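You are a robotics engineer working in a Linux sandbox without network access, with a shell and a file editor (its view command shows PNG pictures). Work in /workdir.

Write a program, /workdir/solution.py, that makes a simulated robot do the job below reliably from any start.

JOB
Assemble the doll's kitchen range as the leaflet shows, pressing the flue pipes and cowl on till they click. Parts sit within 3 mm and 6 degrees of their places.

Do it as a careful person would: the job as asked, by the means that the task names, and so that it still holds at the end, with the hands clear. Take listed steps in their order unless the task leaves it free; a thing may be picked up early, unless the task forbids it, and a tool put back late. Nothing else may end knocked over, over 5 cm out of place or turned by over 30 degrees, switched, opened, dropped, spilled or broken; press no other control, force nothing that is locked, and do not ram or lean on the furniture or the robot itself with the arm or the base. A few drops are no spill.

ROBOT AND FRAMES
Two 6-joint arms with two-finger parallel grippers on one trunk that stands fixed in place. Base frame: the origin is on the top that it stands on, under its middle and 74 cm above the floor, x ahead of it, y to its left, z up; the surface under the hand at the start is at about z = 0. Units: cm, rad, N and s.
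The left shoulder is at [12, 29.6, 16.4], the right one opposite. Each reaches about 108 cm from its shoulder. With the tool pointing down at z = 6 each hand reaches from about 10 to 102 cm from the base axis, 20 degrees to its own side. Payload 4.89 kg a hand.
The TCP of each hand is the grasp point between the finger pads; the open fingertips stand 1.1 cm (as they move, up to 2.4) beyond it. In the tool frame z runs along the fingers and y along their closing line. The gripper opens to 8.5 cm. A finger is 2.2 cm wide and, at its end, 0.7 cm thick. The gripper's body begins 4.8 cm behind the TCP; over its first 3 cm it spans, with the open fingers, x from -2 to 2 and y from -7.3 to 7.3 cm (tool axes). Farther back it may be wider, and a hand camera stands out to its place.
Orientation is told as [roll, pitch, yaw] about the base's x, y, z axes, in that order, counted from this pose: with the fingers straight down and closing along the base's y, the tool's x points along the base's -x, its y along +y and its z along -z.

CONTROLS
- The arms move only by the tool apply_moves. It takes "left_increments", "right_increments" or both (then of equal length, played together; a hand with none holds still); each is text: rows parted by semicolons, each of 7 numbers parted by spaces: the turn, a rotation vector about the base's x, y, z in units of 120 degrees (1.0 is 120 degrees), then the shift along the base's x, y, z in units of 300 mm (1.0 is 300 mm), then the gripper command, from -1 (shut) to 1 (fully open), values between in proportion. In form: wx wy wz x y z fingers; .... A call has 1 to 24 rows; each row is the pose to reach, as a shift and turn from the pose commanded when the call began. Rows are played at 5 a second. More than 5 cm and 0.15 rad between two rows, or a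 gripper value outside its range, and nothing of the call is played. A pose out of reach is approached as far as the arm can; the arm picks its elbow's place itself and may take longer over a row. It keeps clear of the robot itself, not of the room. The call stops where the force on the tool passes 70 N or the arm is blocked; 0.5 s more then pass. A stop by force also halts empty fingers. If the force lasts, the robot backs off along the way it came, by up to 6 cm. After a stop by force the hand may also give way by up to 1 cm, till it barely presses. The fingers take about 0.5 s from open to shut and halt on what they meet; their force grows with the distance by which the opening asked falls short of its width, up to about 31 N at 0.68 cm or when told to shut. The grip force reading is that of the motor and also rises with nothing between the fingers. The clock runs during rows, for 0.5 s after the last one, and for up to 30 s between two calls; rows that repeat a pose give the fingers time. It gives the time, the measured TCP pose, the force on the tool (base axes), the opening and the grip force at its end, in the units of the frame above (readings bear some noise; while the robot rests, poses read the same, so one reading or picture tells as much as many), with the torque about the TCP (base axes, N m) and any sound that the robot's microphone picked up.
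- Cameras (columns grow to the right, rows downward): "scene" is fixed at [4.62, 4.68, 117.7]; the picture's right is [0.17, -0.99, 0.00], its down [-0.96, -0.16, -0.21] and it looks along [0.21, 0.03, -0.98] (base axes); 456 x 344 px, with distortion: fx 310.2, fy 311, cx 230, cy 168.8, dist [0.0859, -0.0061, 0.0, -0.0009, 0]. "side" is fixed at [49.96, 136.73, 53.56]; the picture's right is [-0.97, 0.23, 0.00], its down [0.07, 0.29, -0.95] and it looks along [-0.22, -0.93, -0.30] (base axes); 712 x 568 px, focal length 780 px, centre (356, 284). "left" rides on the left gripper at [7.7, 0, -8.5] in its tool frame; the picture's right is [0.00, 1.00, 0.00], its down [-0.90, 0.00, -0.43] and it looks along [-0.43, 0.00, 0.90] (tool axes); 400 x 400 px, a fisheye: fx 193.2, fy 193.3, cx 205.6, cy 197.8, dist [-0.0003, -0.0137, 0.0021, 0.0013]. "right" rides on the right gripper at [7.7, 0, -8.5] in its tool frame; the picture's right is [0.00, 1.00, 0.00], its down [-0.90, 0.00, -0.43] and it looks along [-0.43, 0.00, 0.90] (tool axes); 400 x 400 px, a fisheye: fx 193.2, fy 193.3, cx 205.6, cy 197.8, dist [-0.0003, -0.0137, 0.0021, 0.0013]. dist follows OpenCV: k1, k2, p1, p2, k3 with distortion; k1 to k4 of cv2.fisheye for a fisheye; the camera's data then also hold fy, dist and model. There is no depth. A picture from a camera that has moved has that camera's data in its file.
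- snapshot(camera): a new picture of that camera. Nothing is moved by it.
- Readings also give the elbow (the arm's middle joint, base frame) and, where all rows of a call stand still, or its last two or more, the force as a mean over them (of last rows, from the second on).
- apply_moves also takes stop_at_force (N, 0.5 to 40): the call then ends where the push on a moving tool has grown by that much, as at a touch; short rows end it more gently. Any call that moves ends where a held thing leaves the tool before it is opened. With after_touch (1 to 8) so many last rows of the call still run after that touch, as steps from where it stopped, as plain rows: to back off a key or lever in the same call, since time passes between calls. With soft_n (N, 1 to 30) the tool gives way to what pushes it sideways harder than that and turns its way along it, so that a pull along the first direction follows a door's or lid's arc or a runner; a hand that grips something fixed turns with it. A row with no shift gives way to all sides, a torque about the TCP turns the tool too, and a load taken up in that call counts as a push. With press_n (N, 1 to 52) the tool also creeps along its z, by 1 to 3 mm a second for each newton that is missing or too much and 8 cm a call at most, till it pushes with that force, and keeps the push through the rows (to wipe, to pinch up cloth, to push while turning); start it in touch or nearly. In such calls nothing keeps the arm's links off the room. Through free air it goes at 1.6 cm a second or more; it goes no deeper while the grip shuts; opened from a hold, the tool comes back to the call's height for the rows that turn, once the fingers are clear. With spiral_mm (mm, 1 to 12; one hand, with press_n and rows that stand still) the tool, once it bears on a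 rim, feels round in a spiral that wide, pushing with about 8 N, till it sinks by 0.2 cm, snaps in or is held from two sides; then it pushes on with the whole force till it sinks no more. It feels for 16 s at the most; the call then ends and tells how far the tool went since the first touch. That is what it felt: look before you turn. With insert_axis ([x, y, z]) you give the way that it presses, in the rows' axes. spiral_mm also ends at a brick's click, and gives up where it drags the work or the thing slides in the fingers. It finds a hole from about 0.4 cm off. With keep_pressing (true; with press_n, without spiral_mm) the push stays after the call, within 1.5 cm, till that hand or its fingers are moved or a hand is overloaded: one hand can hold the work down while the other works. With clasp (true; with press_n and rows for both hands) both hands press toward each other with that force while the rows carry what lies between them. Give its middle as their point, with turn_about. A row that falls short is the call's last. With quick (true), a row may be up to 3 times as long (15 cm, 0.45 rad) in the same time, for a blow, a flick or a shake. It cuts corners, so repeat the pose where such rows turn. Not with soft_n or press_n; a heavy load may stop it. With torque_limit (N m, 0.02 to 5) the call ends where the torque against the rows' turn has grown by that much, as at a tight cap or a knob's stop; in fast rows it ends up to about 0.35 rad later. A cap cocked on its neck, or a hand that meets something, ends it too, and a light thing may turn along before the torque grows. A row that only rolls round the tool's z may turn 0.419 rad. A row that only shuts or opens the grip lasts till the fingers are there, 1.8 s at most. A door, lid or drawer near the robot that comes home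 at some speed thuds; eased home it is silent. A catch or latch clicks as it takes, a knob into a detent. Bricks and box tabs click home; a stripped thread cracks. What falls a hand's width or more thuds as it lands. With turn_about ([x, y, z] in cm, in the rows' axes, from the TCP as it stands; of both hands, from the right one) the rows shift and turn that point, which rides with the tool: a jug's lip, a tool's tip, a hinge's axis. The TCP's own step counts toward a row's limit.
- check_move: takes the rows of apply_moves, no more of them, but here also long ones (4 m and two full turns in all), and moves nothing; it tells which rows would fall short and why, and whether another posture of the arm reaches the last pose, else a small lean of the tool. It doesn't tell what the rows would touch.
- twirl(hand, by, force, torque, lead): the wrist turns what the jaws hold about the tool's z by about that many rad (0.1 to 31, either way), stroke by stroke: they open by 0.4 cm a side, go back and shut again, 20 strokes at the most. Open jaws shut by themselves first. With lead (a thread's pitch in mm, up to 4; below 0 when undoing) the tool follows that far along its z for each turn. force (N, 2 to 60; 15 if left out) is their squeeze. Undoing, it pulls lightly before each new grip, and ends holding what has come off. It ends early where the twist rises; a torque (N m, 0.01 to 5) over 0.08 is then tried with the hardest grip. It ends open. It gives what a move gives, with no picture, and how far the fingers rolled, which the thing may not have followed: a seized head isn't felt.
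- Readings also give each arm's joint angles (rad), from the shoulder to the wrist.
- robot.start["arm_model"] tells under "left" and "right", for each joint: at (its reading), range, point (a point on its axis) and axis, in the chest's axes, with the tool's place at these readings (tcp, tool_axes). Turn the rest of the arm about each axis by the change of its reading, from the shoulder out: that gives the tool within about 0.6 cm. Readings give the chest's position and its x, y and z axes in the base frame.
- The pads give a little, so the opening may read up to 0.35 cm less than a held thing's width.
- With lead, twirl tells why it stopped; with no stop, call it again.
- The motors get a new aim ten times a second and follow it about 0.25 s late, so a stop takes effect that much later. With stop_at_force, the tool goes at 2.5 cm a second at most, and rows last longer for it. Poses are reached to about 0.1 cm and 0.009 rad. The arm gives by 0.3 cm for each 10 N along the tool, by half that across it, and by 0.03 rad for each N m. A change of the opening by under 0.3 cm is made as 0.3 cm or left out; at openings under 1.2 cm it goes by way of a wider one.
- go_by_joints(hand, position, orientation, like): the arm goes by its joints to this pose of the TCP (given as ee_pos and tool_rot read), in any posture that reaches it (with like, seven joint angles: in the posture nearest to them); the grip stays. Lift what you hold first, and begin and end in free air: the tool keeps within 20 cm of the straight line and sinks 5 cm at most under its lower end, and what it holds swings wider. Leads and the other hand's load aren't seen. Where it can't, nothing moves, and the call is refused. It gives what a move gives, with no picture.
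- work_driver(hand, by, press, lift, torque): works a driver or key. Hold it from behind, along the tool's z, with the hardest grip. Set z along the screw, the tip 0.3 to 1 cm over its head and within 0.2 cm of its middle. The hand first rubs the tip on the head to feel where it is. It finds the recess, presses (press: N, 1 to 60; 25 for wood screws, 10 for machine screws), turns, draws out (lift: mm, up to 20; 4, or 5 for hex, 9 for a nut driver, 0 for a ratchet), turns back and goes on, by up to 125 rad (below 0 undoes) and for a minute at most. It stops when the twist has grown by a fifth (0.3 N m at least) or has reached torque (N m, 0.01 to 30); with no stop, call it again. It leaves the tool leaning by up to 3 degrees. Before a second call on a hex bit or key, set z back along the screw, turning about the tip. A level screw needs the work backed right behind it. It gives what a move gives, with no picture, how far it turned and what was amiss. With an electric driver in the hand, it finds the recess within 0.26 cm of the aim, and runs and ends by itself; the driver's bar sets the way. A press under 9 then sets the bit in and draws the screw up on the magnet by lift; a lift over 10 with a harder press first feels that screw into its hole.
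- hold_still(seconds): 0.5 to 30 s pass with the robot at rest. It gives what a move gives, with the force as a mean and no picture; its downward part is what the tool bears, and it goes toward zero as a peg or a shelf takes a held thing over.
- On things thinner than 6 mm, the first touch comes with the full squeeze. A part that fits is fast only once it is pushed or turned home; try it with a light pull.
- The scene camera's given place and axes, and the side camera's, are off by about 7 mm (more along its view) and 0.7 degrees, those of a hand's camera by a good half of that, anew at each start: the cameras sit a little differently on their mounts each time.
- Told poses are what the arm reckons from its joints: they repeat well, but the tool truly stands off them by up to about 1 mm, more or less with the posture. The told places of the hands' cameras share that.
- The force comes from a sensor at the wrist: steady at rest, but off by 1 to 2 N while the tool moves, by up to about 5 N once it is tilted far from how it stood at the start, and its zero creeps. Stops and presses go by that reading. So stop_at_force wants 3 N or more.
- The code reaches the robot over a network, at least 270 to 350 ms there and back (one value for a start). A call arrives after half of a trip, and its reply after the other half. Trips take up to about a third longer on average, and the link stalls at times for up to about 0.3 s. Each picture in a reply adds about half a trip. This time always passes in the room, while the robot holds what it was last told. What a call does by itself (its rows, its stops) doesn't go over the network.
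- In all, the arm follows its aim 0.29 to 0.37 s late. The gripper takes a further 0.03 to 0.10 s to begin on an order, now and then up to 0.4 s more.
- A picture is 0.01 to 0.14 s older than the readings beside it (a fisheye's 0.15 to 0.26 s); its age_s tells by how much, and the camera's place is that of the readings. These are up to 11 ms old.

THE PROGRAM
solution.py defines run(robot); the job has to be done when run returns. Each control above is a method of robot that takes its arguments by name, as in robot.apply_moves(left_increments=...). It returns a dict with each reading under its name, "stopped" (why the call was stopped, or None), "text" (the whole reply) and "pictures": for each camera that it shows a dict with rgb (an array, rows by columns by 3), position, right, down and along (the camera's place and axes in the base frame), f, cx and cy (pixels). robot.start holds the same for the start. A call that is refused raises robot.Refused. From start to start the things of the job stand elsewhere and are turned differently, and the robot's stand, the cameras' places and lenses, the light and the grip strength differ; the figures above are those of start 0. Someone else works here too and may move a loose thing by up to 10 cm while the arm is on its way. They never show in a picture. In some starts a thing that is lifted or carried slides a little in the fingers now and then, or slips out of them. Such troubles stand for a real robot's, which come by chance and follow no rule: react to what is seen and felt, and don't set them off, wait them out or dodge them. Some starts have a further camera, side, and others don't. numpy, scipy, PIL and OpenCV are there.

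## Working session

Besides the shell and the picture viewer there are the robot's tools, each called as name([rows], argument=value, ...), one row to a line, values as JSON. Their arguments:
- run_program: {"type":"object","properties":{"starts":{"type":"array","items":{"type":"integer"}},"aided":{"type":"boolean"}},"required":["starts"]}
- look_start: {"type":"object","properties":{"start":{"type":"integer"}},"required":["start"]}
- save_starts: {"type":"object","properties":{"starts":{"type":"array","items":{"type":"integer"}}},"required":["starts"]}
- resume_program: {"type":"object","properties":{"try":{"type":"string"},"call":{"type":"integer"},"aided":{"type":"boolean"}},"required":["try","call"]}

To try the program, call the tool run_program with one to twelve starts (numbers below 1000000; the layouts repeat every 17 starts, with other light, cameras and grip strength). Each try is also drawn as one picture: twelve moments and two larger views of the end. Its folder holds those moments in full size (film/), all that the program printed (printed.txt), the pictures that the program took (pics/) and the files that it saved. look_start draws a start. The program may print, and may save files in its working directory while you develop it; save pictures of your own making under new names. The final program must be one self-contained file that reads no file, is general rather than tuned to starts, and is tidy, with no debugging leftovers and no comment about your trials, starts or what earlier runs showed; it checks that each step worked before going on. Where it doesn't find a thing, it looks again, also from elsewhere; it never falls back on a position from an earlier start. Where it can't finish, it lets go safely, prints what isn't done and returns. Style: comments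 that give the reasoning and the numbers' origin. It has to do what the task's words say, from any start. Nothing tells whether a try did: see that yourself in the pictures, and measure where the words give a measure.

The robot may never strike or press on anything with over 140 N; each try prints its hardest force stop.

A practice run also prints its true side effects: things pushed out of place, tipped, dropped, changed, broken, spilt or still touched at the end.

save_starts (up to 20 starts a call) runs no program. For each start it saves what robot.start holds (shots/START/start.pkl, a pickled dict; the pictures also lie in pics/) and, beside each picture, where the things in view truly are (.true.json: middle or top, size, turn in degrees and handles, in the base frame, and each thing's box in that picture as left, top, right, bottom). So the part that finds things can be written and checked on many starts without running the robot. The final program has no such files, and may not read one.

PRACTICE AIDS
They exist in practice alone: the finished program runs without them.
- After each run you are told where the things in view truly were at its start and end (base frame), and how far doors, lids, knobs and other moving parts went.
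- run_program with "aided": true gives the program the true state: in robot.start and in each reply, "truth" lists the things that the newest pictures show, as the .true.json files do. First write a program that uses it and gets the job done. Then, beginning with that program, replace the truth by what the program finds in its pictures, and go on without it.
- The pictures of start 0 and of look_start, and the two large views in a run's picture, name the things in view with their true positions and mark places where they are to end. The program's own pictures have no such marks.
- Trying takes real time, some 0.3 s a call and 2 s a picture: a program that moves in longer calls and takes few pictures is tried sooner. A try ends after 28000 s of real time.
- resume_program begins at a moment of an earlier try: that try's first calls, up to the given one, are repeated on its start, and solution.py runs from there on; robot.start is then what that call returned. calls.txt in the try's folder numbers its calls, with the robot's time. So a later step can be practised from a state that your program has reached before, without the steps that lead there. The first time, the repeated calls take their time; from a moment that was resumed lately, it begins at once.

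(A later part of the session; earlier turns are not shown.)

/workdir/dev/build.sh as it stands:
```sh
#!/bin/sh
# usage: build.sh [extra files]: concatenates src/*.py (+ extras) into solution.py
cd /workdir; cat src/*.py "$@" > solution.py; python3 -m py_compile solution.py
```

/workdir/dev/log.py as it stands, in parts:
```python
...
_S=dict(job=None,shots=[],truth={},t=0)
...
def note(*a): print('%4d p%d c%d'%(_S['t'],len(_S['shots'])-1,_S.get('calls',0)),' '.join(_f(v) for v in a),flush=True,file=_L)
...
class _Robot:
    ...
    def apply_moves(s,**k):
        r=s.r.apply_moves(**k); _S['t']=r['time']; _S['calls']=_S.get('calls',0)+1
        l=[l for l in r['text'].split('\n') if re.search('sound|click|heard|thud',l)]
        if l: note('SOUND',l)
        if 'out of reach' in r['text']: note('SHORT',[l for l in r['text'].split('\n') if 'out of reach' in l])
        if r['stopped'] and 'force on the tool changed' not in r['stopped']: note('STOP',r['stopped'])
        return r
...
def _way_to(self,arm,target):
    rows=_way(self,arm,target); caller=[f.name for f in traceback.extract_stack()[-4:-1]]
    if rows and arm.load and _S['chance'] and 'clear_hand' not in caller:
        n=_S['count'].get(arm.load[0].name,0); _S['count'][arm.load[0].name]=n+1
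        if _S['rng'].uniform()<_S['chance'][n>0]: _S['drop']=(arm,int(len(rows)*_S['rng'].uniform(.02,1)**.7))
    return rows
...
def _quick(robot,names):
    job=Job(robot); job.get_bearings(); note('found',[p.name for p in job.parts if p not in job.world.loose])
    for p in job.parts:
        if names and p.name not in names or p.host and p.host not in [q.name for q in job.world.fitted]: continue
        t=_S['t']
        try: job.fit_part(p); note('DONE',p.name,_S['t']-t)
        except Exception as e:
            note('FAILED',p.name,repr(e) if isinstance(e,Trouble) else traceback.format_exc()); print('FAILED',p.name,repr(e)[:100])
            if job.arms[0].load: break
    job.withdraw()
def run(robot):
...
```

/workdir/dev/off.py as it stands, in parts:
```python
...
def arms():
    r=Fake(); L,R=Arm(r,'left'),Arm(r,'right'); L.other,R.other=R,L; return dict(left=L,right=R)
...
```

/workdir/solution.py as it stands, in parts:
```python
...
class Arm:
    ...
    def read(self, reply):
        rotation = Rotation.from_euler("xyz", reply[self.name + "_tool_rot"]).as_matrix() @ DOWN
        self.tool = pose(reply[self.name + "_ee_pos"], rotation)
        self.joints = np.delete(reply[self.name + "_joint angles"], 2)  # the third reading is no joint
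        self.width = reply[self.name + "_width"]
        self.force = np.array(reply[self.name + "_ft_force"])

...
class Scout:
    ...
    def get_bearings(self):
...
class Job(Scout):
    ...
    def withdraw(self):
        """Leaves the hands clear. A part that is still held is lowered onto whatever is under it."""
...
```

```bash
cd /workdir && cat src/80_job.py | sed -n 331,620p
```

```text
                place = shifted(frame @ move.end, 0.12 * np.sign(out[1]) * frame[:3, 1])
        for offset in probes(0.06 * X, 0.06 * Y, 9 if world.holder_of(part, place) else 1):
            goal = shifted(place, offset) @ inverse(arm.load[1])
            arm.home_in(shifted(goal, lead * out), -0.6 * out)
            touched = arm.feel(-out, lead + 0.15, 3, (0, 1.5))
            note("set down", touched, twist(goal, arm.tool, np.zeros(3)), arm.force)
            if (arm.tool[:3, 3] - goal[:3, 3]) @ out < SLOT_DEPTH / 2:
                break
        world.loose[part] = place
        if not back:
            world.awry.discard(part)
        self.let_go(move, out)

    def ease_in(self, move):
        """Brings the held part to its seat along a straight way. Where it meets a rim, it is
        drawn back and tried a little to the side. Tells how far it stays from the way's end."""
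        arm, part, world = move.arm, move.grasp.part, self.world
        out, travel = world.range[:3, :3] @ part.out, part.travel - move.grasp.pinch.short
        if part.out[2]:
            offsets, beyond = probes(part.play * X, part.play * Y, 13 if part.is_door else 9), 0.25
        else:  # the pan is carried just above the floor, and has more play that way
            offsets, beyond = probes(0.13 * Z, 0.08 * Y, 9) + 0.08 * Z, 0
        self.travel(arm, shifted(world.range @ move.end @ inverse(arm.load[1]), (travel + part.lead) * out + 0.25 * Z))
        highest = 0
        for offset in offsets:
            frame = self.locate(self.host_of(part), self.measure_load(move), part)
            goal = frame @ shifted(move.end, offset) @ inverse(arm.load[1])

            def left():
                return (arm.tool[:3, 3] - goal[:3, 3]) @ out

            arm.home_in(shifted(goal, (travel + 0.25) * out), -0.35 * out)
            entry = twist(shifted(goal, (travel + 0.25) * out), arm.tool, np.zeros(3))
            touched = arm.feel(-out, travel + 0.25 + beyond, 3.5, (0.7, 0.75))
            note("probe", offset, touched, left(), entry, twist(goal, arm.tool, np.zeros(3)), arm.force, arm.width)
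            if part.clicks and 0.55 < left() < PIN:  # on the pin's chamfer, which wants a firmer push
                before = left()
                arm.line(shifted(arm.aim, -0.25 * out), 0.1)
                if left() < before - 0.1:
                    touched = arm.feel(-out, 0.8, 3.5, (0.8, 0))
                note("leant", touched, left(), arm.force)
            # A pipe stops at its catch. A door or the pan is guided after 1.2 cm, and can be pushed from there.
            # A part that has slid in the fingers lands early, but deeper than it did on a rim.
            landed = left() < np.clip(highest - 0.25, 0.22, 0.35) or part.push and travel - left() > 1.2
            if touched and left() < 0.55 if part.clicks else landed:
                return left()
            highest = max(highest, left())
            arm.line(shifted(arm.aim, (travel + part.lead - left()) * out), 0.6)
        raise Trouble(f"the {part.name} did not go in")

    def insert(self, move):
        arm, part = move.arm, move.grasp.part
        clicks, left = arm.clicks, self.ease_in(move) + move.grasp.pinch.short
        if part.clicks and arm.clicks == clicks:
            self.press(arm, Z, 32)
        self.world.fitted[part] = pose(self.seat_of(part))
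        falls = part.tipped[1] > 0.5  # so the coal does, which has more play than the task allows
        if arm.clicks == clicks if part.clicks else part.push and left > 0.15 or falls:
            self.short.add(part)
        self.let_go(move)

    def press(self, arm, out, force):
        """Pushes till it clicks or up to a force, by 6 N a step: the arm gives 0.3 cm for each 10 N."""
        start, rest, clicks = arm.tool, arm.force, arm.clicks
        for _ in range(8):
            arm.line(shifted(arm.aim, -0.2 * out), 0.1)
            gone = (start[:3, 3] - arm.tool[:3, 3]) @ out
            note("press", gone, arm.force - rest, arm.clicks - clicks, arm.width)
            if arm.clicks > clicks or (arm.force - rest) @ out > force or arm.load and gone > 0.6:
                break
        arm.line(arm.tool)

    def reach_with_tips(self, part, tips, lead, rolls):
        """Brings the shut fingertips to a stretch before a point of the range. Gives the arm and its pose at the point."""
        world = self.world
        for arm, roll in itertools.product(self.arms, rolls):
            tool = world.range @ pose(tips + finger_tip(0) * Z, about(Z, roll) @ DOWN)
            start = shifted(tool, world.range[:3, :3] @ lead)
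            if all(can_stand(arm, end, 0, self.obstacles()) for end in (tool, start)) and is_clear(self.obstacles(), hand_shape(0.0), start, 0.3):
                self.use(arm)
                self.spread_jaws(arm, 0)
                seated = world.fitted[part]
                world.fitted[part] = shifted(seated, lead - 0.5 * unit(lead))  # it may stand out as far as this
                try:
                    self.travel(arm, shifted(start, 0.2 * Z))
                finally:
                    world.fitted[part] = seated
                arm.home_in(start, -0.2 * Z)
                return arm, tool
        raise Trouble(f"the {part.name} can't be reached")

    def push_home(self, part):
        """Pushes a part the rest of its way with the shut fingertips. Tells whether it got there."""
        out, lead = self.world.range[:3, :3] @ part.out, 1.2 if part.clicks else part.travel - 0.6
        rolls = (0, 180, 90, 270, 45, 135, 225, 315)[:8 if part.clicks else 2]
        arm, tool = self.reach_with_tips(part, self.seat_of(part) + part.push, lead * np.array(part.out), rolls)
        clicks, touched = arm.clicks, arm.feel(-out, lead + 0.4, 4, (0, 1.0))
        if touched and (part.clicks or (arm.tool[:3, 3] - tool[:3, 3]) @ out > 0.25):
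            self.press(arm, out, 32 if part.clicks else 12)
        left = (arm.tool[:3, 3] - tool[:3, 3]) @ out
        note("push", touched, left, arm.force)
        arm.line(shifted(arm.aim, 1.0 * out))
        return arm.clicks > clicks or touched and abs(left) < 0.25

    def rub(self, part):
        """Moves a part round in its seat with the shut fingertips on its top, in a spiral that dies away.
        It drops off a rim that it stands on, and the sides that it meets leave it in their middle."""
        arm, tool = self.reach_with_tips(part, self.seat_of(part) + part.top * Z, 1.2 * Z, (90, 270) if part.seat[1] > 0 else (0, 180))
        if not arm.feel(-Z, 1.6, 3, (0, 1.6)):
            return False
        middle = shifted(tool, (arm.tool[2, 3] - tool[2, 3] - 0.13) * Z)  # the arm gives, and presses with 4 N
        widest = part.play + 0.3
        radii = np.concatenate([np.linspace(0, widest, 4), np.linspace(widest, 0.12, 32), (0, 0)])
        arm.play([shifted(middle, radius * about(Z, 45 * i) @ X) for i, radius in enumerate(radii)])
        arm.line(shifted(arm.aim, 0.5 * Z), 0.25)
        touched = arm.feel(-Z, 1.0, 3, (1, 0))
        left = arm.tool[2, 3] - tool[2, 3]
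        note("rub", touched, middle[2, 3] + 0.13 - tool[2, 3], left)
        arm.line(shifted(arm.aim, 1.0 * Z))
        return touched and abs(left) < 0.25

    def shove(self, part):
        """Pushes a part that can't be taken out of its corner, with the fingertips just above the ground."""
        world = self.world
        arm, tool, shift = next(shoves(part, world, self.arms), (None,) * 3)
        if arm is None:
            raise Stuck(f"the {part.name} can't be taken")
        self.use(arm)
        self.spread_jaws(arm, 0)
        self.travel(arm, shifted(tool, HOVER * Z))
        arm.line(shifted(tool, 1.2 * Z))
        if arm.feel(-Z, 1.6, 3, (0, 1.0)):
            arm.line(shifted(arm.aim, 0.12 * Z))
        begun = arm.tool[:3, 3]
        touched = arm.feel(unit(shift), np.linalg.norm(shift), 8, (0, 0))
        note("shove", part.name, begun[2] - tool[2, 3], touched, arm.tool[:3, 3] - begun, arm.force)
        at = world.loose[part]
        world.loose[part] = world.laid(part.shape, at[:3, :3], apply(at, part.shape.centre) + arm.tool[:3, 3] - begun - 0.5 * unit(shift))
        arm.line(shifted(arm.aim, 1.0 * Z - 0.5 * unit(shift)), 0.5)

    # ---- Checking and mending

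    def check(self, part):
        """Looks at a part that was let go in the range. Tells whether it sits in its place, or None if it isn't about there."""
        world, shape = self.world, part.plain.shape
        towards = ((-0.8, 0.4, 1), (-0.25, -0.4, 1), (-1, -0.2, 0.8), (0.3, 0.4, 1))[:4 if part.wires else 2]
        point = apply(world.range, np.add(part.seat, part.shape.centre))
        pictures = [p for toward in towards for p in self.look(self.arms, point, 15, world.range[:3, :3] @ toward)]
        frame = self.refit_range(pictures, [])
        seat, things = frame @ pose(self.seat_of(part)), world.things(part.shape)
        at, found = fit(shape, seat, leeway((0.12, 0.12, 0.04), (0.2, 0.2, 2)), pictures, things)
        guesses = [seat, shifted(seat, 0.35 * Z)]
        if part.host and not part.clicks:  # a foot may stand on the rim of its hole with one side
            guesses += [shifted(turned(seat, about(cross(side, Z), 15), seat[:3, 3]), 0.25 * (Z + side)) for side in (X, -X, Y, -Y)]
        if part.push:  # it may stand anywhere on its way in
            guesses += [shifted(seat, frame[:3, :3] @ part.out * out) for out in np.arange(0.7, part.travel, 0.7)]
        free, better = max((fit(shape, guess, leeway(0.3, 6), pictures, things, (6, 4, 3, 2, 2)) for guess in guesses),
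                           key=lambda result: result[1])
        at = oriented(part, free if better > found + 0.1 else at, pictures, things)
        note("check", part.name, found, better, twist(seat, at, shape.centre))
        if max(found, better) < 0.42 or Evidence(part, pictures, world).support(at) < SUPPORTED:
            return None
        world.fitted[part] = inverse(frame) @ at
        if part.is_door and gap(at, seat)[1] > 90:
            self.give_up_seat(part)
            raise Trouble(f"the {part.name} is the wrong way round")
        # The task allows 3 mm and 6 degrees, and the pictures are good to 0.5 mm and 1.5 degrees.
        return bool(np.all(np.less(difference(part, at, seat), (0.25, 3.8))))

    def settle_in(self, part, in_doubt):
        """Sees to it that a part that was let go in the range sits in its place. If it
        doesn't, and pushing or rubbing doesn't help, it counts as loose again."""
        remedy = self.push_home if part.push else self.rub if part.top else None
        seen = self.check(part) if in_doubt or part not in self.short else False
        if part not in self.short and (seen or part.clicks):
            return True
        for last in (False, True) if remedy else ():
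            if seen is None and in_doubt:  # the fingers would go blindly at whatever is there
                break
            felt, seen = remedy(part), self.check(part)
            if felt and seen or last and (felt or seen and not part.clicks):
                self.short.discard(part)
                return True
            in_doubt = not felt
        self.give_up_seat(part)
        return False

    def give_up_seat(self, part):
        self.short.discard(part)
        self.world.loose[part] = self.world.range @ self.world.fitted.pop(part)

    def clear_hand(self, move):
        """After a step that went wrong: a part that is still held goes back to where it was."""
        arm, world = self.arms[0], self.world
        self.park(arm.other)
        if arm.load:
            part, at = arm.load[0], arm.tool @ arm.load[1]
            middle = apply(at, part.shape.centre)
            off = apply(inverse(world.range), middle) - part.seat - part.shape.centre
            if arm.width > 0.12 and gap(at, move.start)[0] > 0.5:
                self.set_down(move, back=True)
            elif arm.width > 0.12:
                world.loose[part] = at
            elif np.linalg.norm((off - np.clip(off @ part.out, 0, part.travel) * np.array(part.out))[:2]) < 0.7:
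                world.fitted[part] = pose(self.seat_of(part))  # it may have dropped onto its way in
                self.short |= {part} if part.push or part.top else set()
            else:
                world.loose[part] = world.laid(part.shape, at[:3, :3], middle * (1, 1, 0) + 2 * Z)
            arm.load = None
        if arm.opening == 0 and arm.width > 0.12:
            arm.set_jaws(max(1.3, arm.width + GAPE))

    def fit_part(self, part):
        """Moves a part, and looks what has come of it, until it sits in its place. Tells whether all went smoothly."""
        world, shunned, move, in_doubt = self.world, [], None, False
        troubles = [Trouble(f"the {part.name} did not stay in its place")]
        for _ in range(16):
            try:
                self.clear_hand(move)
                if part in world.fitted and self.settle_in(part, in_doubt):
                    return len(troubles) == 1
                self.find(part, in_doubt or part in world.awry)
                move = plan_move(part, world, self.arms, shunned)
                if move is None and in_doubt:  # its fall may have moved what lay beside it
                    self.review_beside(part)
                    move = plan_move(part, world, self.arms, shunned)
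                if move is None:
                    self.shove(part)
                    continue
                note("move", part.name, move.arm.name, move.final, move.grasp.pinch.point, move.grasp.cost,
                     angle((move.start @ move.grasp.tool)[:3, 2], -Z), angle((move.end @ move.grasp.tool)[:3, 2], -Z))
                shunned += [move.grasp, move.arm]
                self.take(move)
                if move.final:
                    self.insert(move)
                    in_doubt = False
                else:
                    self.set_down(move)
                    in_doubt = False
            except Trouble as trouble:
                troubles.append(trouble)
                in_doubt = True
                note("trouble", str(trouble))
                if sum(isinstance(each, Stuck) for each in troubles) == 3:
                    break
        self.clear_hand(move)
        raise troubles[-1]

    def assemble(self):
        for part in self.parts:
            if not self.fit_part(part):  # a fall or a knock may have shifted what stands free on the hob
                hosts = [each.host for each in self.world.fitted]
                for each in list(self.world.fitted):
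                    if each.host and not each.clicks and each.name not in hosts and each is not part:
                        self.done.remove(each)
                        self.fit_part(each)
                        self.done.append(each)
            self.done.append(part)

    def withdraw(self):
        """Leaves the hands clear. A part that is still held is lowered onto whatever is under it."""
        for arm in self.arms:
            if arm.load:
                arm.feel(-Z, arm.tool[2, 3], 3)
                arm.set_jaws(max(1.3, arm.width + GAPE))
                arm.load = None
            self.park(arm)


def probes(first, second, count):
    """Offsets to the side, the nearest first, so close that one of them finds an opening with these two plays."""
    grid = 1.3 * np.array(list(itertools.product(range(-3, 4), repeat=2))) @ (first, second)
    return grid[np.argsort(np.linalg.norm(grid * (1, 1.1, 1), axis=1), kind="stable")[:count]]


def run(robot):
    job = Job(robot)
    try:
        try:
            job.get_bearings()
        except Trouble:
            job.get_bearings()  # something may have been moved between the pictures
        job.assemble()
        print("The range is assembled.")
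    except Trouble as trouble:
        print(f"Stopped, since {trouble}. Not done:", ", ".join(part.name for part in job.parts if part not in job.done))
    try:
        job.withdraw()
    except Trouble as trouble:
        print(f"The hands may not be clear, since {trouble}.")
```

```bash
cd /workdir && cat > dev/sub.py <<'EOF'
_A=('oven door','fire door'); _B=('ash pan','hob','kettle'); _C=('hob','long pipe','brass pipe','cowl'); _D=('hob','pot','cover','lid')
SUBSETS={213:_A,214:_A,215:_A,216:_A,217:_A,218:_A,219:_B,220:_B,221:_B,222:_B,223:_C,224:_D}
DROPS={n:(1,.08) for n in range(200,300)}
CAP=1050
EOF
python3 - <<'EOF'
s=open('/workdir/dev/log.py').read()
s=s.replace("int(len(rows)*_S['rng'].uniform(.02,1)**.7)","int(len(rows)*_S['rng'].uniform(.02,.8))")
s=s.replace("""            if job.arms[0].load: break
    job.withdraw()""","""            break
    _S['cap']=1e9
    job.withdraw()""")
s=s.replace("""        r=s.r.apply_moves(**k); _S['t']=r['time']; _S['calls']=_S.get('calls',0)+1
""","""        if _S['t']>_S.get('cap',1e9): raise TimeoutError('cap')
        r=s.r.apply_moves(**k); _S['t']=r['time']; _S['calls']=_S.get('calls',0)+1
""")
s=s.replace("""    job=Job(robot); job.get_bearings(); note('found'""","""    _S['cap']=CAP; job=Job(robot); job.get_bearings(); note('found'""")
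open('/workdir/dev/log.py','w').write(s)
EOF
grep -n "cap\|CAP" dev/log.py; dev/build.sh dev/sub.py dev/log.py && wc -l solution.py
```

```text
16:        if _S['t']>_S.get('cap',1e9): raise TimeoutError('cap')
72:    _S['cap']=CAP; job=Job(robot); job.get_bearings(); note('found',[p.name for p in job.parts if p not in job.world.loose])
80:    _S['cap']=1e9
2655 solution.py
```

run_program(starts=[213,214,215,216,217,218,219,220,221,222,223,224], aided=true)

```text
start 213: the program ran to its end; ended at 939 s after 451 calls; force stops 0; side effects: none; picture: runs/024_start213/film.png
truly, at the start (base frame, cm): fire grate middle [20.1, 37.2, 1.3], turned 139.0 degrees; glowing coal heap middle [16.3, 11.1, 1.3], turned 99.0 degrees; loaf tin middle [8.8, -0.1, 1.1], turned -140.0 degrees; ash pan middle [34.0, 13.6, 1.8], turned -52.0 degrees; fire door panel middle [27.0, 26.5, 1.3], turned -108.0 degrees; oven door panel middle [37.0, 22.0, 3.7], turned -90.0 degrees; hob plate middle [40.8, 1.6, 1.9], turned 4.0 degrees; hotplate cover middle [21.8, -23.5, 2.0], turned -70.0 degrees; stew pot middle [13.5, -18.3, 1.3], turned 127.0 degrees; stew pot lid middle [14.6, -28.4, 1.0], turned 106.0 degrees; tiny kettle middle [40.1, -21.2, 3.0], turned -149.0 degrees; long flue pipe middle [46.7, -10.8, 1.7], turned 90.0 degrees; brass flue pipe middle [28.7, -28.6, 1.7], turned -140.0 degrees; flue cowl middle [46.9, -6.8, 2.0], turned -23.0 degrees; range leaflet middle [60.4, -4.3, 13.3], turned -91.0 degrees
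truly, at the end (base frame, cm): fire grate middle [20.1, 37.2, 1.3], turned 139.0 degrees; glowing coal heap middle [16.3, 11.1, 1.3], turned 99.0 degrees; loaf tin middle [8.8, -0.1, 1.1], turned -140.0 degrees; ash pan middle [34.0, 13.6, 1.8], turned -52.0 degrees; fire door panel middle [25.5, 0.5, 4.2], turned 0.0 degrees; oven door panel middle [22.4, -5.4, 6.5], turned -90.0 degrees; hob plate middle [40.8, 1.6, 1.9], turned 4.0 degrees; hotplate cover middle [21.8, -23.5, 2.0], turned -70.0 degrees; stew pot middle [13.5, -18.3, 1.3], turned 127.0 degrees; stew pot lid middle [14.6, -28.4, 1.0], turned 106.0 degrees; tiny kettle middle [40.1, -21.2, 3.0], turned -149.0 degrees; long flue pipe middle [46.7, -10.8, 1.7], turned 90.0 degrees; brass flue pipe middle [28.7, -28.6, 1.7], turned -140.0 degrees; flue cowl middle [46.9, -6.8, 2.0], turned -23.0 degrees
FAILED fire door Stuck("the fire door can't be taken")

start 214: the program ran to its end; ended at 1073 s after 734 calls; force stops 0; side effects: none; picture: runs/024_start214/film.png
truly, at the start (base frame, cm): fire grate middle [11.0, 11.6, 0.7], turned 104.0 degrees; glowing coal heap middle [6.2, 24.6, 0.9], turned 39.0 degrees; loaf tin middle [20.1, 36.3, 2.0], turned -166.0 degrees; ash pan middle [38.8, 23.7, 1.8], turned 90.0 degrees; fire door panel middle [46.2, 31.8, 1.3], turned 67.0 degrees; oven door panel middle [37.0, 32.0, 3.7], turned -90.0 degrees; hob plate middle [41.4, 1.1, 1.9], turned -64.0 degrees; hotplate cover middle [23.0, -11.6, 2.0], turned 8.0 degrees; stew pot middle [21.3, -30.1, 2.2], turned -105.0 degrees; stew pot lid middle [12.4, -5.5, 1.0], turned 55.0 degrees; tiny kettle middle [43.1, -14.9, 3.0], turned 7.0 degrees; long flue pipe middle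 [45.8, -10.1, 1.7], turned -139.0 degrees; brass flue pipe middle [36.6, -19.7, 1.7], turned 139.0 degrees; flue cowl middle [32.9, 13.3, 2.0], turned -7.0 degrees; range leaflet middle [60.9, 4.9, 13.3], turned -90.0 degrees; beige project board middle [33.5, 7.0, 1.1], turned -90.0 degrees
truly, at the end (base frame, cm): fire grate middle [11.0, 11.6, 0.7], turned 104.0 degrees; glowing coal heap middle [6.2, 24.6, 0.9], turned 39.0 degrees; loaf tin middle [20.1, 36.3, 2.0], turned -166.0 degrees; ash pan middle [38.8, 23.7, 1.8], turned 90.0 degrees; fire door panel middle [46.2, 31.8, 1.3], turned 67.0 degrees; oven door panel middle [27.7, 22.8, 1.2], turned -98.0 degrees; hob plate middle [41.4, 1.1, 1.9], turned -64.0 degrees; hotplate cover middle [23.0, -11.6, 2.0], turned 8.0 degrees; stew pot middle [21.3, -30.1, 2.2], turned -106.0 degrees; stew pot lid middle [12.4, -5.5, 1.0], turned 55.0 degrees; tiny kettle middle [43.1, -14.9, 3.0], turned 7.0 degrees; long flue pipe middle [45.8, -10.1, 1.7], turned -139.0 degrees; brass flue pipe middle [36.6, -19.7, 1.7], turned 139.0 degrees; flue cowl middle [32.9, 13.3, 2.0], turned -7.0 degrees
FAILED oven door TimeoutError('cap')

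start 215: the program ran to its end; ended at 1066 s after 631 calls; force stops 0; side effects: none; picture: runs/024_start215/film.png
truly, at the start (base frame, cm): fire grate middle [25.6, 20.4, 1.6], turned -90.0 degrees; glowing coal heap middle [16.7, 32.4, 1.4], turned -36.0 degrees; loaf tin middle [15.3, 21.6, 1.5], turned 33.0 degrees; ash pan middle [39.2, 0.2, 1.8], turned -55.0 degrees; fire door panel middle [44.8, 38.3, 1.3], turned 87.0 degrees; oven door panel middle [37.0, 32.0, 3.7], turned -90.0 degrees; hob plate middle [38.0, 14.6, 1.9], turned -60.0 degrees; hotplate cover middle [20.5, -33.2, 1.5], turned -10.0 degrees; stew pot middle [26.1, -28.3, 2.2], turned 125.0 degrees; stew pot lid middle [24.1, -17.9, 1.9], turned -75.0 degrees; tiny kettle middle [45.4, -8.0, 3.0], turned 18.0 degrees; long flue pipe middle [32.9, -5.1, 1.7], turned 169.0 degrees; brass flue pipe middle [33.8, -28.0, 1.7], turned 116.0 degrees; flue cowl middle [28.1, -10.4, 2.0], turned -11.0 degrees; range leaflet middle [61.1, -3.2, 13.3], turned -92.0 degrees
truly, at the end (base frame, cm): fire grate middle [25.6, 20.4, 1.6], turned -90.0 degrees; glowing coal heap middle [16.7, 32.4, 1.4], turned -36.0 degrees; loaf tin middle [15.3, 21.5, 1.5], turned 33.0 degrees; ash pan middle [39.2, 0.2, 1.8], turned -55.0 degrees; fire door panel middle [23.5, 10.6, 9.9], turned -50.0 degrees; oven door panel middle [22.3, 4.6, 6.5], turned -90.0 degrees; hob plate middle [38.0, 14.5, 1.9], turned -60.0 degrees; hotplate cover middle [20.5, -33.2, 1.5], turned -10.0 degrees; stew pot middle [26.1, -28.3, 2.2], turned 125.0 degrees; stew pot lid middle [24.1, -17.9, 1.9], turned -75.0 degrees; tiny kettle middle [45.4, -8.0, 3.0], turned 18.0 degrees; long flue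 pipe middle [32.9, -5.1, 1.7], turned 169.0 degrees; brass flue pipe middle [33.9, -28.0, 1.7], turned 116.0 degrees; flue cowl middle [28.1, -10.4, 2.0], turned -11.0 degrees
FAILED fire door TimeoutError('cap')

start 216: the program ran to its end; ended at 956 s after 587 calls; force stops 0; side effects: none; picture: runs/024_start216/film.png
truly, at the start (base frame, cm): fire grate middle [19.9, 33.8, 1.6], turned -123.0 degrees; glowing coal heap middle [25.4, 23.3, 1.8], turned 151.0 degrees; loaf tin middle [19.1, 24.9, 2.0], turned -4.0 degrees; ash pan middle [30.1, 12.0, 1.8], turned -90.0 degrees; fire door panel middle [41.7, 24.6, 1.3], turned -115.0 degrees; oven door panel middle [37.0, 22.0, 3.7], turned -90.0 degrees; hob plate middle [39.1, 9.5, 1.9], turned -90.0 degrees; hotplate cover middle [13.9, -7.1, 1.1], turned 97.0 degrees; stew pot middle [12.7, -16.3, 1.3], turned -41.0 degrees; stew pot lid middle [21.2, -27.1, 1.9], turned -25.0 degrees; tiny kettle middle [36.9, -2.7, 3.0], turned 87.0 degrees; long flue pipe middle [31.8, -10.0, 1.7], turned 149.0 degrees; brass flue pipe middle [27.4, -29.1, 1.7], turned 100.0 degrees; flue cowl middle [39.9, -14.4, 2.0], turned 138.0 degrees; range leaflet middle [61.4, -4.3, 13.3], turned -90.0 degrees
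truly, at the end (base frame, cm): fire grate middle [19.9, 33.8, 1.6], turned -123.0 degrees; glowing coal heap middle [25.4, 23.3, 1.8], turned 151.0 degrees; loaf tin middle [19.1, 24.9, 2.0], turned -4.0 degrees; ash pan middle [30.1, 12.0, 1.8], turned -90.0 degrees; fire door panel middle [22.4, 0.7, 7.4], turned -90.0 degrees; oven door panel middle [22.3, -5.4, 6.5], turned -90.0 degrees; hob plate middle [39.1, 9.5, 1.9], turned -90.0 degrees; hotplate cover middle [13.9, -7.1, 1.1], turned 97.0 degrees; stew pot middle [12.7, -16.3, 1.3], turned -41.0 degrees; stew pot lid middle [21.2, -27.1, 1.9], turned -25.0 degrees; tiny kettle middle [36.8, -2.6, 3.0], turned 87.0 degrees; long flue pipe middle [31.8, -10.0, 1.7], turned 149.0 degrees; brass flue pipe middle [27.4, -29.1, 1.7], turned 100.0 degrees; flue cowl middle [39.9, -14.4, 2.0], turned 138.0 degrees

start 217: the program ran to its end; ended at 1010 s after 518 calls; force stops 0; side effects: none; picture: runs/024_start217/film.png
truly, at the start (base frame, cm): fire grate middle [10.7, 24.3, 0.7], turned -169.0 degrees; glowing coal heap middle [10.6, 2.3, 0.9], turned -153.0 degrees; loaf tin middle [24.8, 30.0, 2.0], turned -136.0 degrees; ash pan middle [41.0, 19.7, 1.8], turned -85.0 degrees; fire door panel middle [47.8, 25.8, 1.3], turned 31.0 degrees; oven door panel middle [37.0, 27.0, 3.7], turned -90.0 degrees; hob plate middle [38.4, -4.1, 1.9], turned -154.0 degrees; hotplate cover middle [26.2, -25.3, 2.0], turned 84.0 degrees; stew pot middle [17.7, -21.1, 2.2], turned 123.0 degrees; stew pot lid middle [20.0, -30.9, 1.9], turned -136.0 degrees; tiny kettle middle [45.5, 13.3, 3.0], turned -42.0 degrees; long flue pipe middle [33.8, -16.6, 1.7], turned -147.0 degrees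; brass flue pipe middle [37.7, -20.5, 1.7], turned 157.0 degrees; flue cowl middle [26.2, -16.9, 2.0], turned 29.0 degrees; range leaflet middle [60.6, 0.9, 13.3], turned -88.0 degrees; beige project board middle [33.5, 2.0, 1.1], turned -90.0 degrees
truly, at the end (base frame, cm): fire grate middle [10.7, 24.3, 0.7], turned -169.0 degrees; glowing coal heap middle [10.6, 2.3, 0.9], turned -153.0 degrees; loaf tin middle [24.8, 30.0, 2.0], turned -136.0 degrees; ash pan middle [41.0, 19.8, 1.8], turned -84.0 degrees; fire door panel middle [47.8, 25.8, 1.3], turned 31.0 degrees; oven door panel middle [43.2, 16.6, 2.4], turned 109.0 degrees; hob plate middle [38.4, -4.1, 1.9], turned -154.0 degrees; hotplate cover middle [26.2, -25.3, 2.0], turned 84.0 degrees; stew pot middle [17.7, -21.1, 2.2], turned 122.0 degrees; stew pot lid middle [20.0, -30.9, 1.9], turned -136.0 degrees; tiny kettle middle [45.9, 12.2, 3.0], turned -46.0 degrees; long flue pipe middle [33.8, -16.6, 1.7], turned -147.0 degrees; brass flue pipe middle [37.7, -20.5, 1.7], turned 157.0 degrees; flue cowl middle [26.2, -16.9, 2.0], turned 29.0 degrees
FAILED oven door Trouble('the fingers met something on their way to the oven door')

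start 218: the program ran to its end; ended at 1066 s after 598 calls; force stops 0; side effects: none; picture: runs/024_start218/film.png
truly, at the start (base frame, cm): fire grate middle [11.9, 22.5, 0.7], turned 89.0 degrees; glowing coal heap middle [10.6, 0.5, 0.9], turned 33.0 degrees; loaf tin middle [27.4, 44.2, 2.0], turned -169.0 degrees; ash pan middle [38.9, -1.8, 1.8], turned 112.0 degrees; fire door panel middle [45.9, 12.7, 1.3], turned -83.0 degrees; oven door panel middle [37.0, 32.0, 3.7], turned -90.0 degrees; hob plate middle [39.1, 19.5, 1.9], turned -90.0 degrees; hotplate cover middle [23.5, -25.5, 2.0], turned -51.0 degrees; stew pot middle [17.9, -13.3, 2.2], turned -59.0 degrees; stew pot lid middle [16.6, -25.7, 1.5], turned -82.0 degrees; tiny kettle middle [27.1, -8.4, 3.0], turned -113.0 degrees; long flue pipe middle [26.8, -14.5, 1.7], turned 103.0 degrees; brass flue pipe middle [29.2, -27.9, 1.7], turned 108.0 degrees; flue cowl middle [39.6, 6.9, 2.0], turned -28.0 degrees; range leaflet middle [59.8, 7.0, 13.3], turned -90.0 degrees; beige project board middle [33.5, 7.0, 1.1], turned -90.0 degrees
truly, at the end (base frame, cm): fire grate middle [11.9, 22.5, 0.7], turned 89.0 degrees; glowing coal heap middle [10.6, 0.5, 0.9], turned 33.0 degrees; loaf tin middle [27.4, 44.2, 2.0], turned -169.0 degrees; ash pan middle [38.9, -1.8, 1.8], turned 112.0 degrees; fire door panel middle [43.6, -13.7, 1.5], turned -30.0 degrees; oven door panel middle [22.4, 4.6, 6.5], turned -90.0 degrees; hob plate middle [39.1, 19.5, 1.9], turned -90.0 degrees; hotplate cover middle [23.5, -25.5, 2.0], turned -51.0 degrees; stew pot middle [17.9, -13.3, 2.2], turned -59.0 degrees; stew pot lid middle [16.6, -25.7, 1.5], turned -81.0 degrees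; tiny kettle middle [27.1, -8.4, 3.0], turned -113.0 degrees; long flue pipe middle [26.8, -14.5, 1.7], turned 103.0 degrees; brass flue pipe middle [29.2, -27.9, 1.7], turned 108.0 degrees; flue cowl middle [39.6, 6.9, 2.0], turned -28.0 degrees
FAILED fire door TimeoutError('cap')

start 219: the program ran to its end; ended at 968 s after 518 calls; force stops 0; side effects: none; picture: runs/024_start219/film.png
truly, at the start (base frame, cm): fire grate middle [16.7, 25.0, 1.4], turned 123.0 degrees; glowing coal heap middle [14.0, 10.2, 0.9], turned -153.0 degrees; loaf tin middle [26.6, 26.8, 2.0], turned 150.0 degrees; ash pan middle [46.6, 3.7, 1.8], turned -175.0 degrees; fire door panel middle [43.5, 21.9, 1.3], turned -89.0 degrees; oven door panel middle [37.0, 22.0, 3.7], turned -90.0 degrees; hob plate middle [35.9, -7.5, 1.9], turned -88.0 degrees; hotplate cover middle [10.0, -0.4, 1.1], turned -120.0 degrees; stew pot middle [10.2, -7.3, 1.3], turned -87.0 degrees; stew pot lid middle [19.6, -40.5, 1.9], turned -12.0 degrees; tiny kettle middle [41.6, -25.4, 3.0], turned -104.0 degrees; long flue pipe middle [32.7, 4.4, 1.7], turned 109.0 degrees; brass flue pipe middle [30.6, -39.5, 1.7], turned 125.0 degrees; flue cowl middle [43.6, -12.7, 2.0], turned 43.0 degrees; range leaflet middle [59.9, 2.4, 13.3], turned -90.0 degrees; beige project board middle [33.5, -3.0, 1.1], turned -90.0 degrees
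truly, at the end (base frame, cm): fire grate middle [16.7, 25.0, 1.4], turned 123.0 degrees; glowing coal heap middle [14.0, 10.2, 0.9], turned -153.0 degrees; loaf tin middle [26.6, 26.8, 2.0], turned 150.0 degrees; ash pan middle [24.2, 0.7, 4.6], turned -90.0 degrees; fire door panel middle [43.5, 21.9, 1.3], turned -89.0 degrees; oven door panel middle [37.0, 22.0, 3.7], turned -90.0 degrees; hob plate middle [25.2, -3.0, 9.8], turned -91.0 degrees; hotplate cover middle [10.0, -0.4, 1.1], turned -120.0 degrees; stew pot middle [10.2, -7.3, 1.3], turned -87.0 degrees; stew pot lid middle [19.6, -40.5, 1.9], turned -12.0 degrees; tiny kettle middle [24.4, -7.4, 11.6], turned -90.0 degrees; long flue pipe middle [32.7, 4.4, 1.7], turned 109.0 degrees; brass flue pipe middle [30.6, -39.5, 1.7], turned 125.0 degrees; flue cowl middle [43.6, -12.7, 2.0], turned 43.0 degrees

start 220: the program ran to its end; ended at 729 s after 411 calls; force stops 0; side effects: none; picture: runs/024_start220/film.png
truly, at the start (base frame, cm): fire grate middle [8.3, 6.0, 0.7], turned 51.0 degrees; glowing coal heap middle [5.0, 23.8, 0.9], turned -21.0 degrees; loaf tin middle [10.1, 27.3, 1.1], turned -89.0 degrees; ash pan middle [30.1, 22.0, 1.8], turned -90.0 degrees; fire door panel middle [38.1, 38.3, 1.3], turned -23.0 degrees; oven door panel middle [37.0, 32.0, 3.7], turned -90.0 degrees; hob plate middle [39.1, 19.5, 1.9], turned -90.0 degrees; hotplate cover middle [19.8, -33.0, 1.5], turned 147.0 degrees; stew pot middle [16.1, -21.7, 1.6], turned -61.0 degrees; stew pot lid middle [26.3, -28.9, 1.9], turned 26.0 degrees; tiny kettle middle [43.4, -2.0, 3.0], turned 41.0 degrees; long flue pipe middle [26.9, -6.7, 1.7], turned -107.0 degrees; brass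 flue pipe middle [41.5, -18.1, 1.7], turned 130.0 degrees; flue cowl middle [39.5, 5.7, 2.0], turned 70.0 degrees; range leaflet middle [60.7, 4.9, 13.3], turned -88.0 degrees; beige project board middle [33.5, 7.0, 1.1], turned -90.0 degrees
truly, at the end (base frame, cm): fire grate middle [8.3, 6.0, 0.7], turned 51.0 degrees; glowing coal heap middle [5.0, 23.8, 0.9], turned -21.0 degrees; loaf tin middle [10.1, 27.3, 1.1], turned -89.0 degrees; ash pan middle [24.3, 10.7, 4.6], turned -90.0 degrees; fire door panel middle [38.1, 38.3, 1.3], turned -23.0 degrees; oven door panel middle [37.0, 32.0, 3.7], turned -90.0 degrees; hob plate middle [25.3, 6.9, 9.8], turned -90.0 degrees; hotplate cover middle [19.8, -33.1, 1.5], turned 147.0 degrees; stew pot middle [16.1, -21.7, 1.6], turned -61.0 degrees; stew pot lid middle [26.3, -28.9, 1.9], turned 26.0 degrees; tiny kettle middle [24.6, 2.4, 11.6], turned -90.0 degrees; long flue pipe middle [26.9, -6.7, 1.7], turned -107.0 degrees; brass flue pipe middle [41.5, -18.1, 1.7], turned 130.0 degrees; flue cowl middle [39.5, 5.7, 2.0], turned 70.0 degrees

start 221: the program ran to its end; ended at 1062 s after 498 calls; force stops 0; side effects: none; picture: runs/024_start221/film.png
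truly, at the start (base frame, cm): fire grate middle [18.4, 20.5, 1.6], turned 178.0 degrees; glowing coal heap middle [22.4, 37.9, 1.8], turned -165.0 degrees; loaf tin middle [2.7, 26.9, 1.1], turned 163.0 degrees; ash pan middle [28.0, 25.8, 1.8], turned 50.0 degrees; fire door panel middle [38.4, 39.8, 1.3], turned -114.0 degrees; oven door panel middle [37.0, 32.0, 3.7], turned -90.0 degrees; hob plate middle [39.1, 19.5, 1.9], turned -90.0 degrees; hotplate cover middle [10.4, -16.1, 1.1], turned 139.0 degrees; stew pot middle [23.2, -30.3, 2.2], turned 165.0 degrees; stew pot lid middle [9.9, 10.8, 1.0], turned -76.0 degrees; tiny kettle middle [43.6, 5.9, 3.0], turned -128.0 degrees; long flue pipe middle [38.9, -2.9, 1.7], turned -162.0 degrees; brass flue pipe middle [34.6, -16.3, 1.7], turned -116.0 degrees; flue cowl middle [41.4, -13.8, 2.0], turned -12.0 degrees; beige project board middle [33.5, 7.0, 1.1], turned -90.0 degrees; range leaflet middle [61.4, 2.4, 13.3], turned -90.0 degrees
truly, at the end (base frame, cm): fire grate middle [18.4, 20.5, 1.6], turned 178.0 degrees; glowing coal heap middle [22.4, 37.9, 1.8], turned -165.0 degrees; loaf tin middle [2.7, 26.9, 1.1], turned 163.0 degrees; ash pan middle [24.2, 10.7, 4.6], turned -90.0 degrees; fire door panel middle [38.4, 39.8, 1.3], turned -114.0 degrees; oven door panel middle [37.1, 32.1, 3.7], turned -90.0 degrees; hob plate middle [36.0, 24.4, 4.6], turned -91.0 degrees; hotplate cover middle [10.4, -16.1, 1.1], turned 139.0 degrees; stew pot middle [23.2, -30.3, 2.2], turned 165.0 degrees; stew pot lid middle [9.9, 10.8, 1.0], turned -76.0 degrees; tiny kettle middle [43.6, 5.9, 3.0], turned -128.0 degrees; long flue pipe middle [38.9, -2.9, 1.7], turned -162.0 degrees; brass flue pipe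 middle [34.6, -16.3, 1.7], turned -116.0 degrees; flue cowl middle [41.4, -13.8, 2.0], turned -12.0 degrees
FAILED hob TimeoutError('cap')

start 222: the program ran to its end; ended at 728 s after 403 calls; force stops 0; side effects: none; picture: runs/024_start222/film.png
truly, at the start (base frame, cm): fire grate middle [17.6, 17.1, 1.6], turned -61.0 degrees; glowing coal heap middle [18.5, 31.2, 1.8], turned -117.0 degrees; loaf tin middle [24.5, 19.7, 2.0], turned -163.0 degrees; ash pan middle [37.0, 0.8, 1.8], turned -28.0 degrees; fire door panel middle [44.5, 23.3, 1.3], turned 32.0 degrees; oven door panel middle [37.0, 27.0, 3.7], turned -90.0 degrees; hob plate middle [39.1, 14.5, 1.9], turned -90.0 degrees; hotplate cover middle [8.9, 8.5, 1.1], turned 109.0 degrees; stew pot middle [24.2, -24.1, 2.2], turned -55.0 degrees; stew pot lid middle [16.1, -30.9, 1.2], turned 63.0 degrees; tiny kettle middle [27.6, -18.5, 3.0], turned 19.0 degrees; long flue pipe middle [44.0, -8.9, 1.7], turned -144.0 degrees; brass flue pipe middle [33.4, -22.6, 1.7], turned 138.0 degrees; flue cowl middle [43.5, -2.9, 2.0], turned 80.0 degrees; range leaflet middle [61.5, 6.0, 13.3], turned -90.0 degrees
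truly, at the end (base frame, cm): fire grate middle [17.6, 17.1, 1.6], turned -61.0 degrees; glowing coal heap middle [18.5, 31.2, 1.8], turned -117.0 degrees; loaf tin middle [24.5, 19.7, 2.0], turned -163.0 degrees; ash pan middle [24.1, 5.7, 4.6], turned -90.0 degrees; fire door panel middle [44.5, 23.3, 1.3], turned 32.0 degrees; oven door panel middle [37.0, 27.0, 3.7], turned -90.0 degrees; hob plate middle [25.1, 2.1, 9.8], turned -90.0 degrees; hotplate cover middle [8.9, 8.5, 1.1], turned 109.0 degrees; stew pot middle [24.2, -24.1, 2.2], turned -55.0 degrees; stew pot lid middle [16.1, -30.9, 1.2], turned 63.0 degrees; tiny kettle middle [24.4, -2.5, 11.6], turned -90.0 degrees; long flue pipe middle [44.0, -8.9, 1.7], turned -144.0 degrees; brass flue pipe middle [33.4, -22.6, 1.7], turned 138.0 degrees; flue cowl middle [43.5, -2.9, 2.0], turned 80.0 degrees

start 223: the program ran to its end; ended at 655 s after 376 calls; force stops 0; side effects: none; picture: runs/024_start223/film.png
truly, at the start (base frame, cm): fire grate middle [3.8, 16.7, 0.7], turned 1.0 degrees; glowing coal heap middle [3.7, 27.9, 0.9], turned -34.0 degrees; loaf tin middle [25.6, 43.1, 2.0], turned 144.0 degrees; ash pan middle [33.4, -7.0, 1.8], turned 134.0 degrees; fire door panel middle [41.3, 35.0, 1.3], turned -123.0 degrees; oven door panel middle [37.0, 32.0, 3.7], turned -90.0 degrees; hob plate middle [39.2, 5.5, 1.9], turned -98.0 degrees; hotplate cover middle [11.0, -3.6, 1.1], turned -121.0 degrees; stew pot middle [4.4, -26.6, 1.3], turned 98.0 degrees; stew pot lid middle [25.6, -6.1, 1.9], turned 165.0 degrees; tiny kettle middle [46.4, -14.3, 3.0], turned 171.0 degrees; long flue pipe middle [45.8, -3.9, 1.7], turned -123.0 degrees; brass flue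 pipe middle [36.5, -23.5, 1.7], turned 126.0 degrees; flue cowl middle [39.2, -13.6, 2.0], turned -95.0 degrees; range leaflet middle [60.5, 9.8, 13.3], turned -92.0 degrees; beige project board middle [33.5, 7.0, 1.1], turned -90.0 degrees
truly, at the end (base frame, cm): fire grate middle [3.8, 16.7, 0.7], turned 1.0 degrees; glowing coal heap middle [3.7, 27.9, 0.9], turned -34.0 degrees; loaf tin middle [25.6, 43.1, 2.0], turned 144.0 degrees; ash pan middle [33.4, -7.0, 1.8], turned 134.0 degrees; fire door panel middle [41.3, 35.0, 1.3], turned -123.0 degrees; oven door panel middle [37.0, 32.0, 3.7], turned -90.0 degrees; hob plate middle [25.1, 7.1, 9.8], turned -90.0 degrees; hotplate cover middle [11.0, -3.6, 1.1], turned -121.0 degrees; stew pot middle [4.4, -26.6, 1.3], turned 98.0 degrees; stew pot lid middle [25.6, -6.1, 1.9], turned 165.0 degrees; tiny kettle middle [46.4, -14.3, 3.0], turned 171.0 degrees; long flue pipe middle [27.0, 7.1, 13.0], turned -110.0 degrees; brass flue pipe middle [27.0, 7.1, 17.0], turned 22.0 degrees; flue cowl middle [27.0, 7.1, 19.0], turned -61.0 degrees

start 224: the program ran to its end; ended at 860 s after 430 calls; force stops 0; side effects: none; picture: runs/024_start224/film.png
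truly, at the start (base frame, cm): fire grate middle [12.0, 24.6, 0.7], turned 39.0 degrees; glowing coal heap middle [21.7, 47.9, 0.9], turned -129.0 degrees; loaf tin middle [9.4, 16.9, 1.1], turned 34.0 degrees; ash pan middle [37.8, -5.3, 1.8], turned 45.0 degrees; fire door panel middle [41.3, 32.9, 1.3], turned -165.0 degrees; oven door panel middle [37.0, 32.0, 3.7], turned -90.0 degrees; hob plate middle [38.9, 13.8, 1.9], turned -15.0 degrees; hotplate cover middle [18.5, -23.6, 2.0], turned 37.0 degrees; stew pot middle [19.5, -33.1, 1.7], turned -56.0 degrees; stew pot lid middle [25.8, -16.5, 1.9], turned 34.0 degrees; tiny kettle middle [44.8, 3.7, 3.0], turned -111.0 degrees; long flue pipe middle [43.7, -14.6, 1.7], turned 84.0 degrees; brass flue pipe middle [39.2, -21.1, 1.7], turned 153.0 degrees; flue cowl middle [45.6, -2.1, 2.0], turned 99.0 degrees; range leaflet middle [61.0, 8.4, 13.3], turned -92.0 degrees
truly, at the end (base frame, cm): fire grate middle [12.0, 24.6, 0.7], turned 39.0 degrees; glowing coal heap middle [21.7, 47.9, 0.9], turned -129.0 degrees; loaf tin middle [9.4, 16.9, 1.1], turned 34.0 degrees; ash pan middle [37.8, -5.3, 1.8], turned 45.0 degrees; fire door panel middle [41.3, 32.9, 1.3], turned -165.0 degrees; oven door panel middle [37.0, 32.0, 3.7], turned -90.0 degrees; hob plate middle [25.1, 6.9, 9.8], turned -90.0 degrees; hotplate cover middle [29.3, -13.7, 1.9], turned 18.0 degrees; stew pot middle [24.3, 6.9, 10.8], turned -89.0 degrees; stew pot lid middle [25.8, -16.5, 1.9], turned 34.0 degrees; tiny kettle middle [44.8, 3.7, 3.0], turned -111.0 degrees; long flue pipe middle [43.7, -14.6, 1.7], turned 84.0 degrees; brass flue pipe middle [38.3, -13.7, 1.7], turned -129.0 degrees; flue cowl middle [45.6, -2.1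, 2.0], turned 99.0 degrees; range body middle [24.3, 7.0, 5.1], turned -90.0 degrees
FAILED cover Trouble('no free way was found for the right arm')
 "solution.py", line 2653, in run
    try: _quick(_Robot(robot),SUBSETS[n]) if n in SUBSETS else _run(_Robot(robot))
         ~~~~~~^^^^^^^^^^^^^^^^^^^^^^^^^^
  File "solution.py", line 2648, in _quick
    job.withdraw()
    ~~~~~~~~~~~~^^
  File "solution.py", line 2540, in withdraw
    self.park(arm)
    ~~~~~~~~~^^^^^
  File "solution.py", line 1992, in park
    self.travel(arm, arm.parked)
    ~~~~~~~~~~~^^^^^^^^^^^^^^^^^
  File "solution.py", line 1987, in travel
    raise Trouble(f"no free way was found for the {arm.name} arm")
<run_path>.Trouble: no free way was found for the right arm
```

```bash
cd /workdir && ./py dev/story.py "24/213:fire door:5000" "24/217:oven door:6000" "24/224:cover:4000"
```

```text
== 24/213 fire door i0.81 p41<27.0 26.5 1.3 t90> 
  455 MOVE (0 -1.53 1.89) 27/30 DROP [slip] i0.54 p44<31.7 -7.0 1.3 t90> i0.64 shove i0.75 p47<32.3 -4.2 1.3 t90> i0.80 i0.51 shove i0.77 p51<32.5 -4.6 1.3 t90> i0.50 shove i0.77 p54<33.2 -6.4 1.3 t90> 
  658 MOVE (0 -0.43 1.89) 32/32 i0.59 p57<43.1 11.1 1.3 t90> 
  738 MOVE (0 -1.53 1.89) 26/30 i0.93 p60<27.5 -10.1 4.1 t90> 
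  819 MOVE! (3.48) 46/45 DROP [slip] i0.93 p63<25.5 0.5 4.2 t67> i0.92 [the fire door can't be taken] i0.93 [the fire door can't be taken] i0.92 [the fire door can't be taken] FAILED fire door Stuck("the fire door can't be taken")
== 24/217 oven door i0.51 p24<37.0 27.0 3.7 t0> 
  149 MOVE! (5.26) 0/0 DROP [slip] i0.00 p27<42.8 17.0 2.6 t90> i0.00 Snear i0.87 i0.48 i0.45 i0.27 i0.62 i0.61 i0.60 
  255 MOVE (-0.78 -2.32 2.78) 15/0 [the fingers met something on their way to the oven d] i0.37 p41<42.9 17.0 2.6 t91> i0.38 i0.71 
  321 MOVE! (-0.78 -2.32 2.78) 60/30 [the fingers met something on their way to the oven d] i0.40 p46<42.9 16.9 2.6 t90> i0.39 i0.42 
  393 MOVE (-0.78 -2.32 2.78) 3/0 [the fingers met something on their way to the oven d] i0.40 p51<43.0 16.9 2.5 t91> i0.69 i0.43 
  448 MOVE (-0.78 -2.32 2.78) 16/0 [the fingers met something on their way to the oven d] i0.38 
  495 MOVE (-0.78 -2.32 2.78) 11/0 [the fingers met something on their way to the oven d] i0.38 p59<43.1 16.9 2.5 t91> 
  530 MOVE (-0.78 -2.32 2.78) 11/0 [the fingers met something on their way to the oven d] i0.42 
  589 MOVE (-0.78 -2.32 2.78) 10/0 [the fingers met something on their way to the oven d] i0.43 
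  625 MOVE (-0.78 -2.32 2.78) 13/15 [the fingers met something on their way to the oven d] i0.35 p68<43.1 16.9 2.5 t90> 
  664 MOVE (-0.78 -2.32 2.78) 16/15 [the fingers met something on their way to the oven d] i0.41 p71<43.1 16.8 2.5 t90> 
  707 MOVE (-0.78 -2.32 2.78) 19/15 [the fingers met something on their way to the oven d] i0.36 p74<43.2 16.8 2.5 t90> 
  759 MOVE (-0.78 -2.32 2.78) 21/15 [the oven door is no longer there] i0.38 
  790 MOVE (-0.78 -2.32 2.78) 8/0 [the fingers met something on their way to the oven d] i0.37 p80<43.2 16.7 2.5 t90> 
  831 MOVE (-0.78 -2.32 2.78) 8/0 [the fingers met something on their way to the oven d] i0.39 
  874 MOVE (-0.78 -2.32 2.78) 27/30 [the fingers met something on their way to the oven d] i0.38 i0.42 i0.39 
  953 MOVE! (-0.78 -2.32 2.78) 59/30 [the fingers met something on their way to the oven d] FAILED oven door Trouble('the fingers met something on their way to th
== 24/224 cover i0.75 p52<18.5 -23.6 2.0 t0> 
  523 MOVE! (1.65) 12/15 DROP [slip] i0.74 p55<29.3 -13.7 1.9 t124> i-0.13 Snear i0.32 i0.14 Sall i0.30 i0.24 lead i0.00 lead i0.00 lead i0.00 lead [no free way was found for the right arm] FAILED cover Trouble('no free way was found for the right arm')
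```

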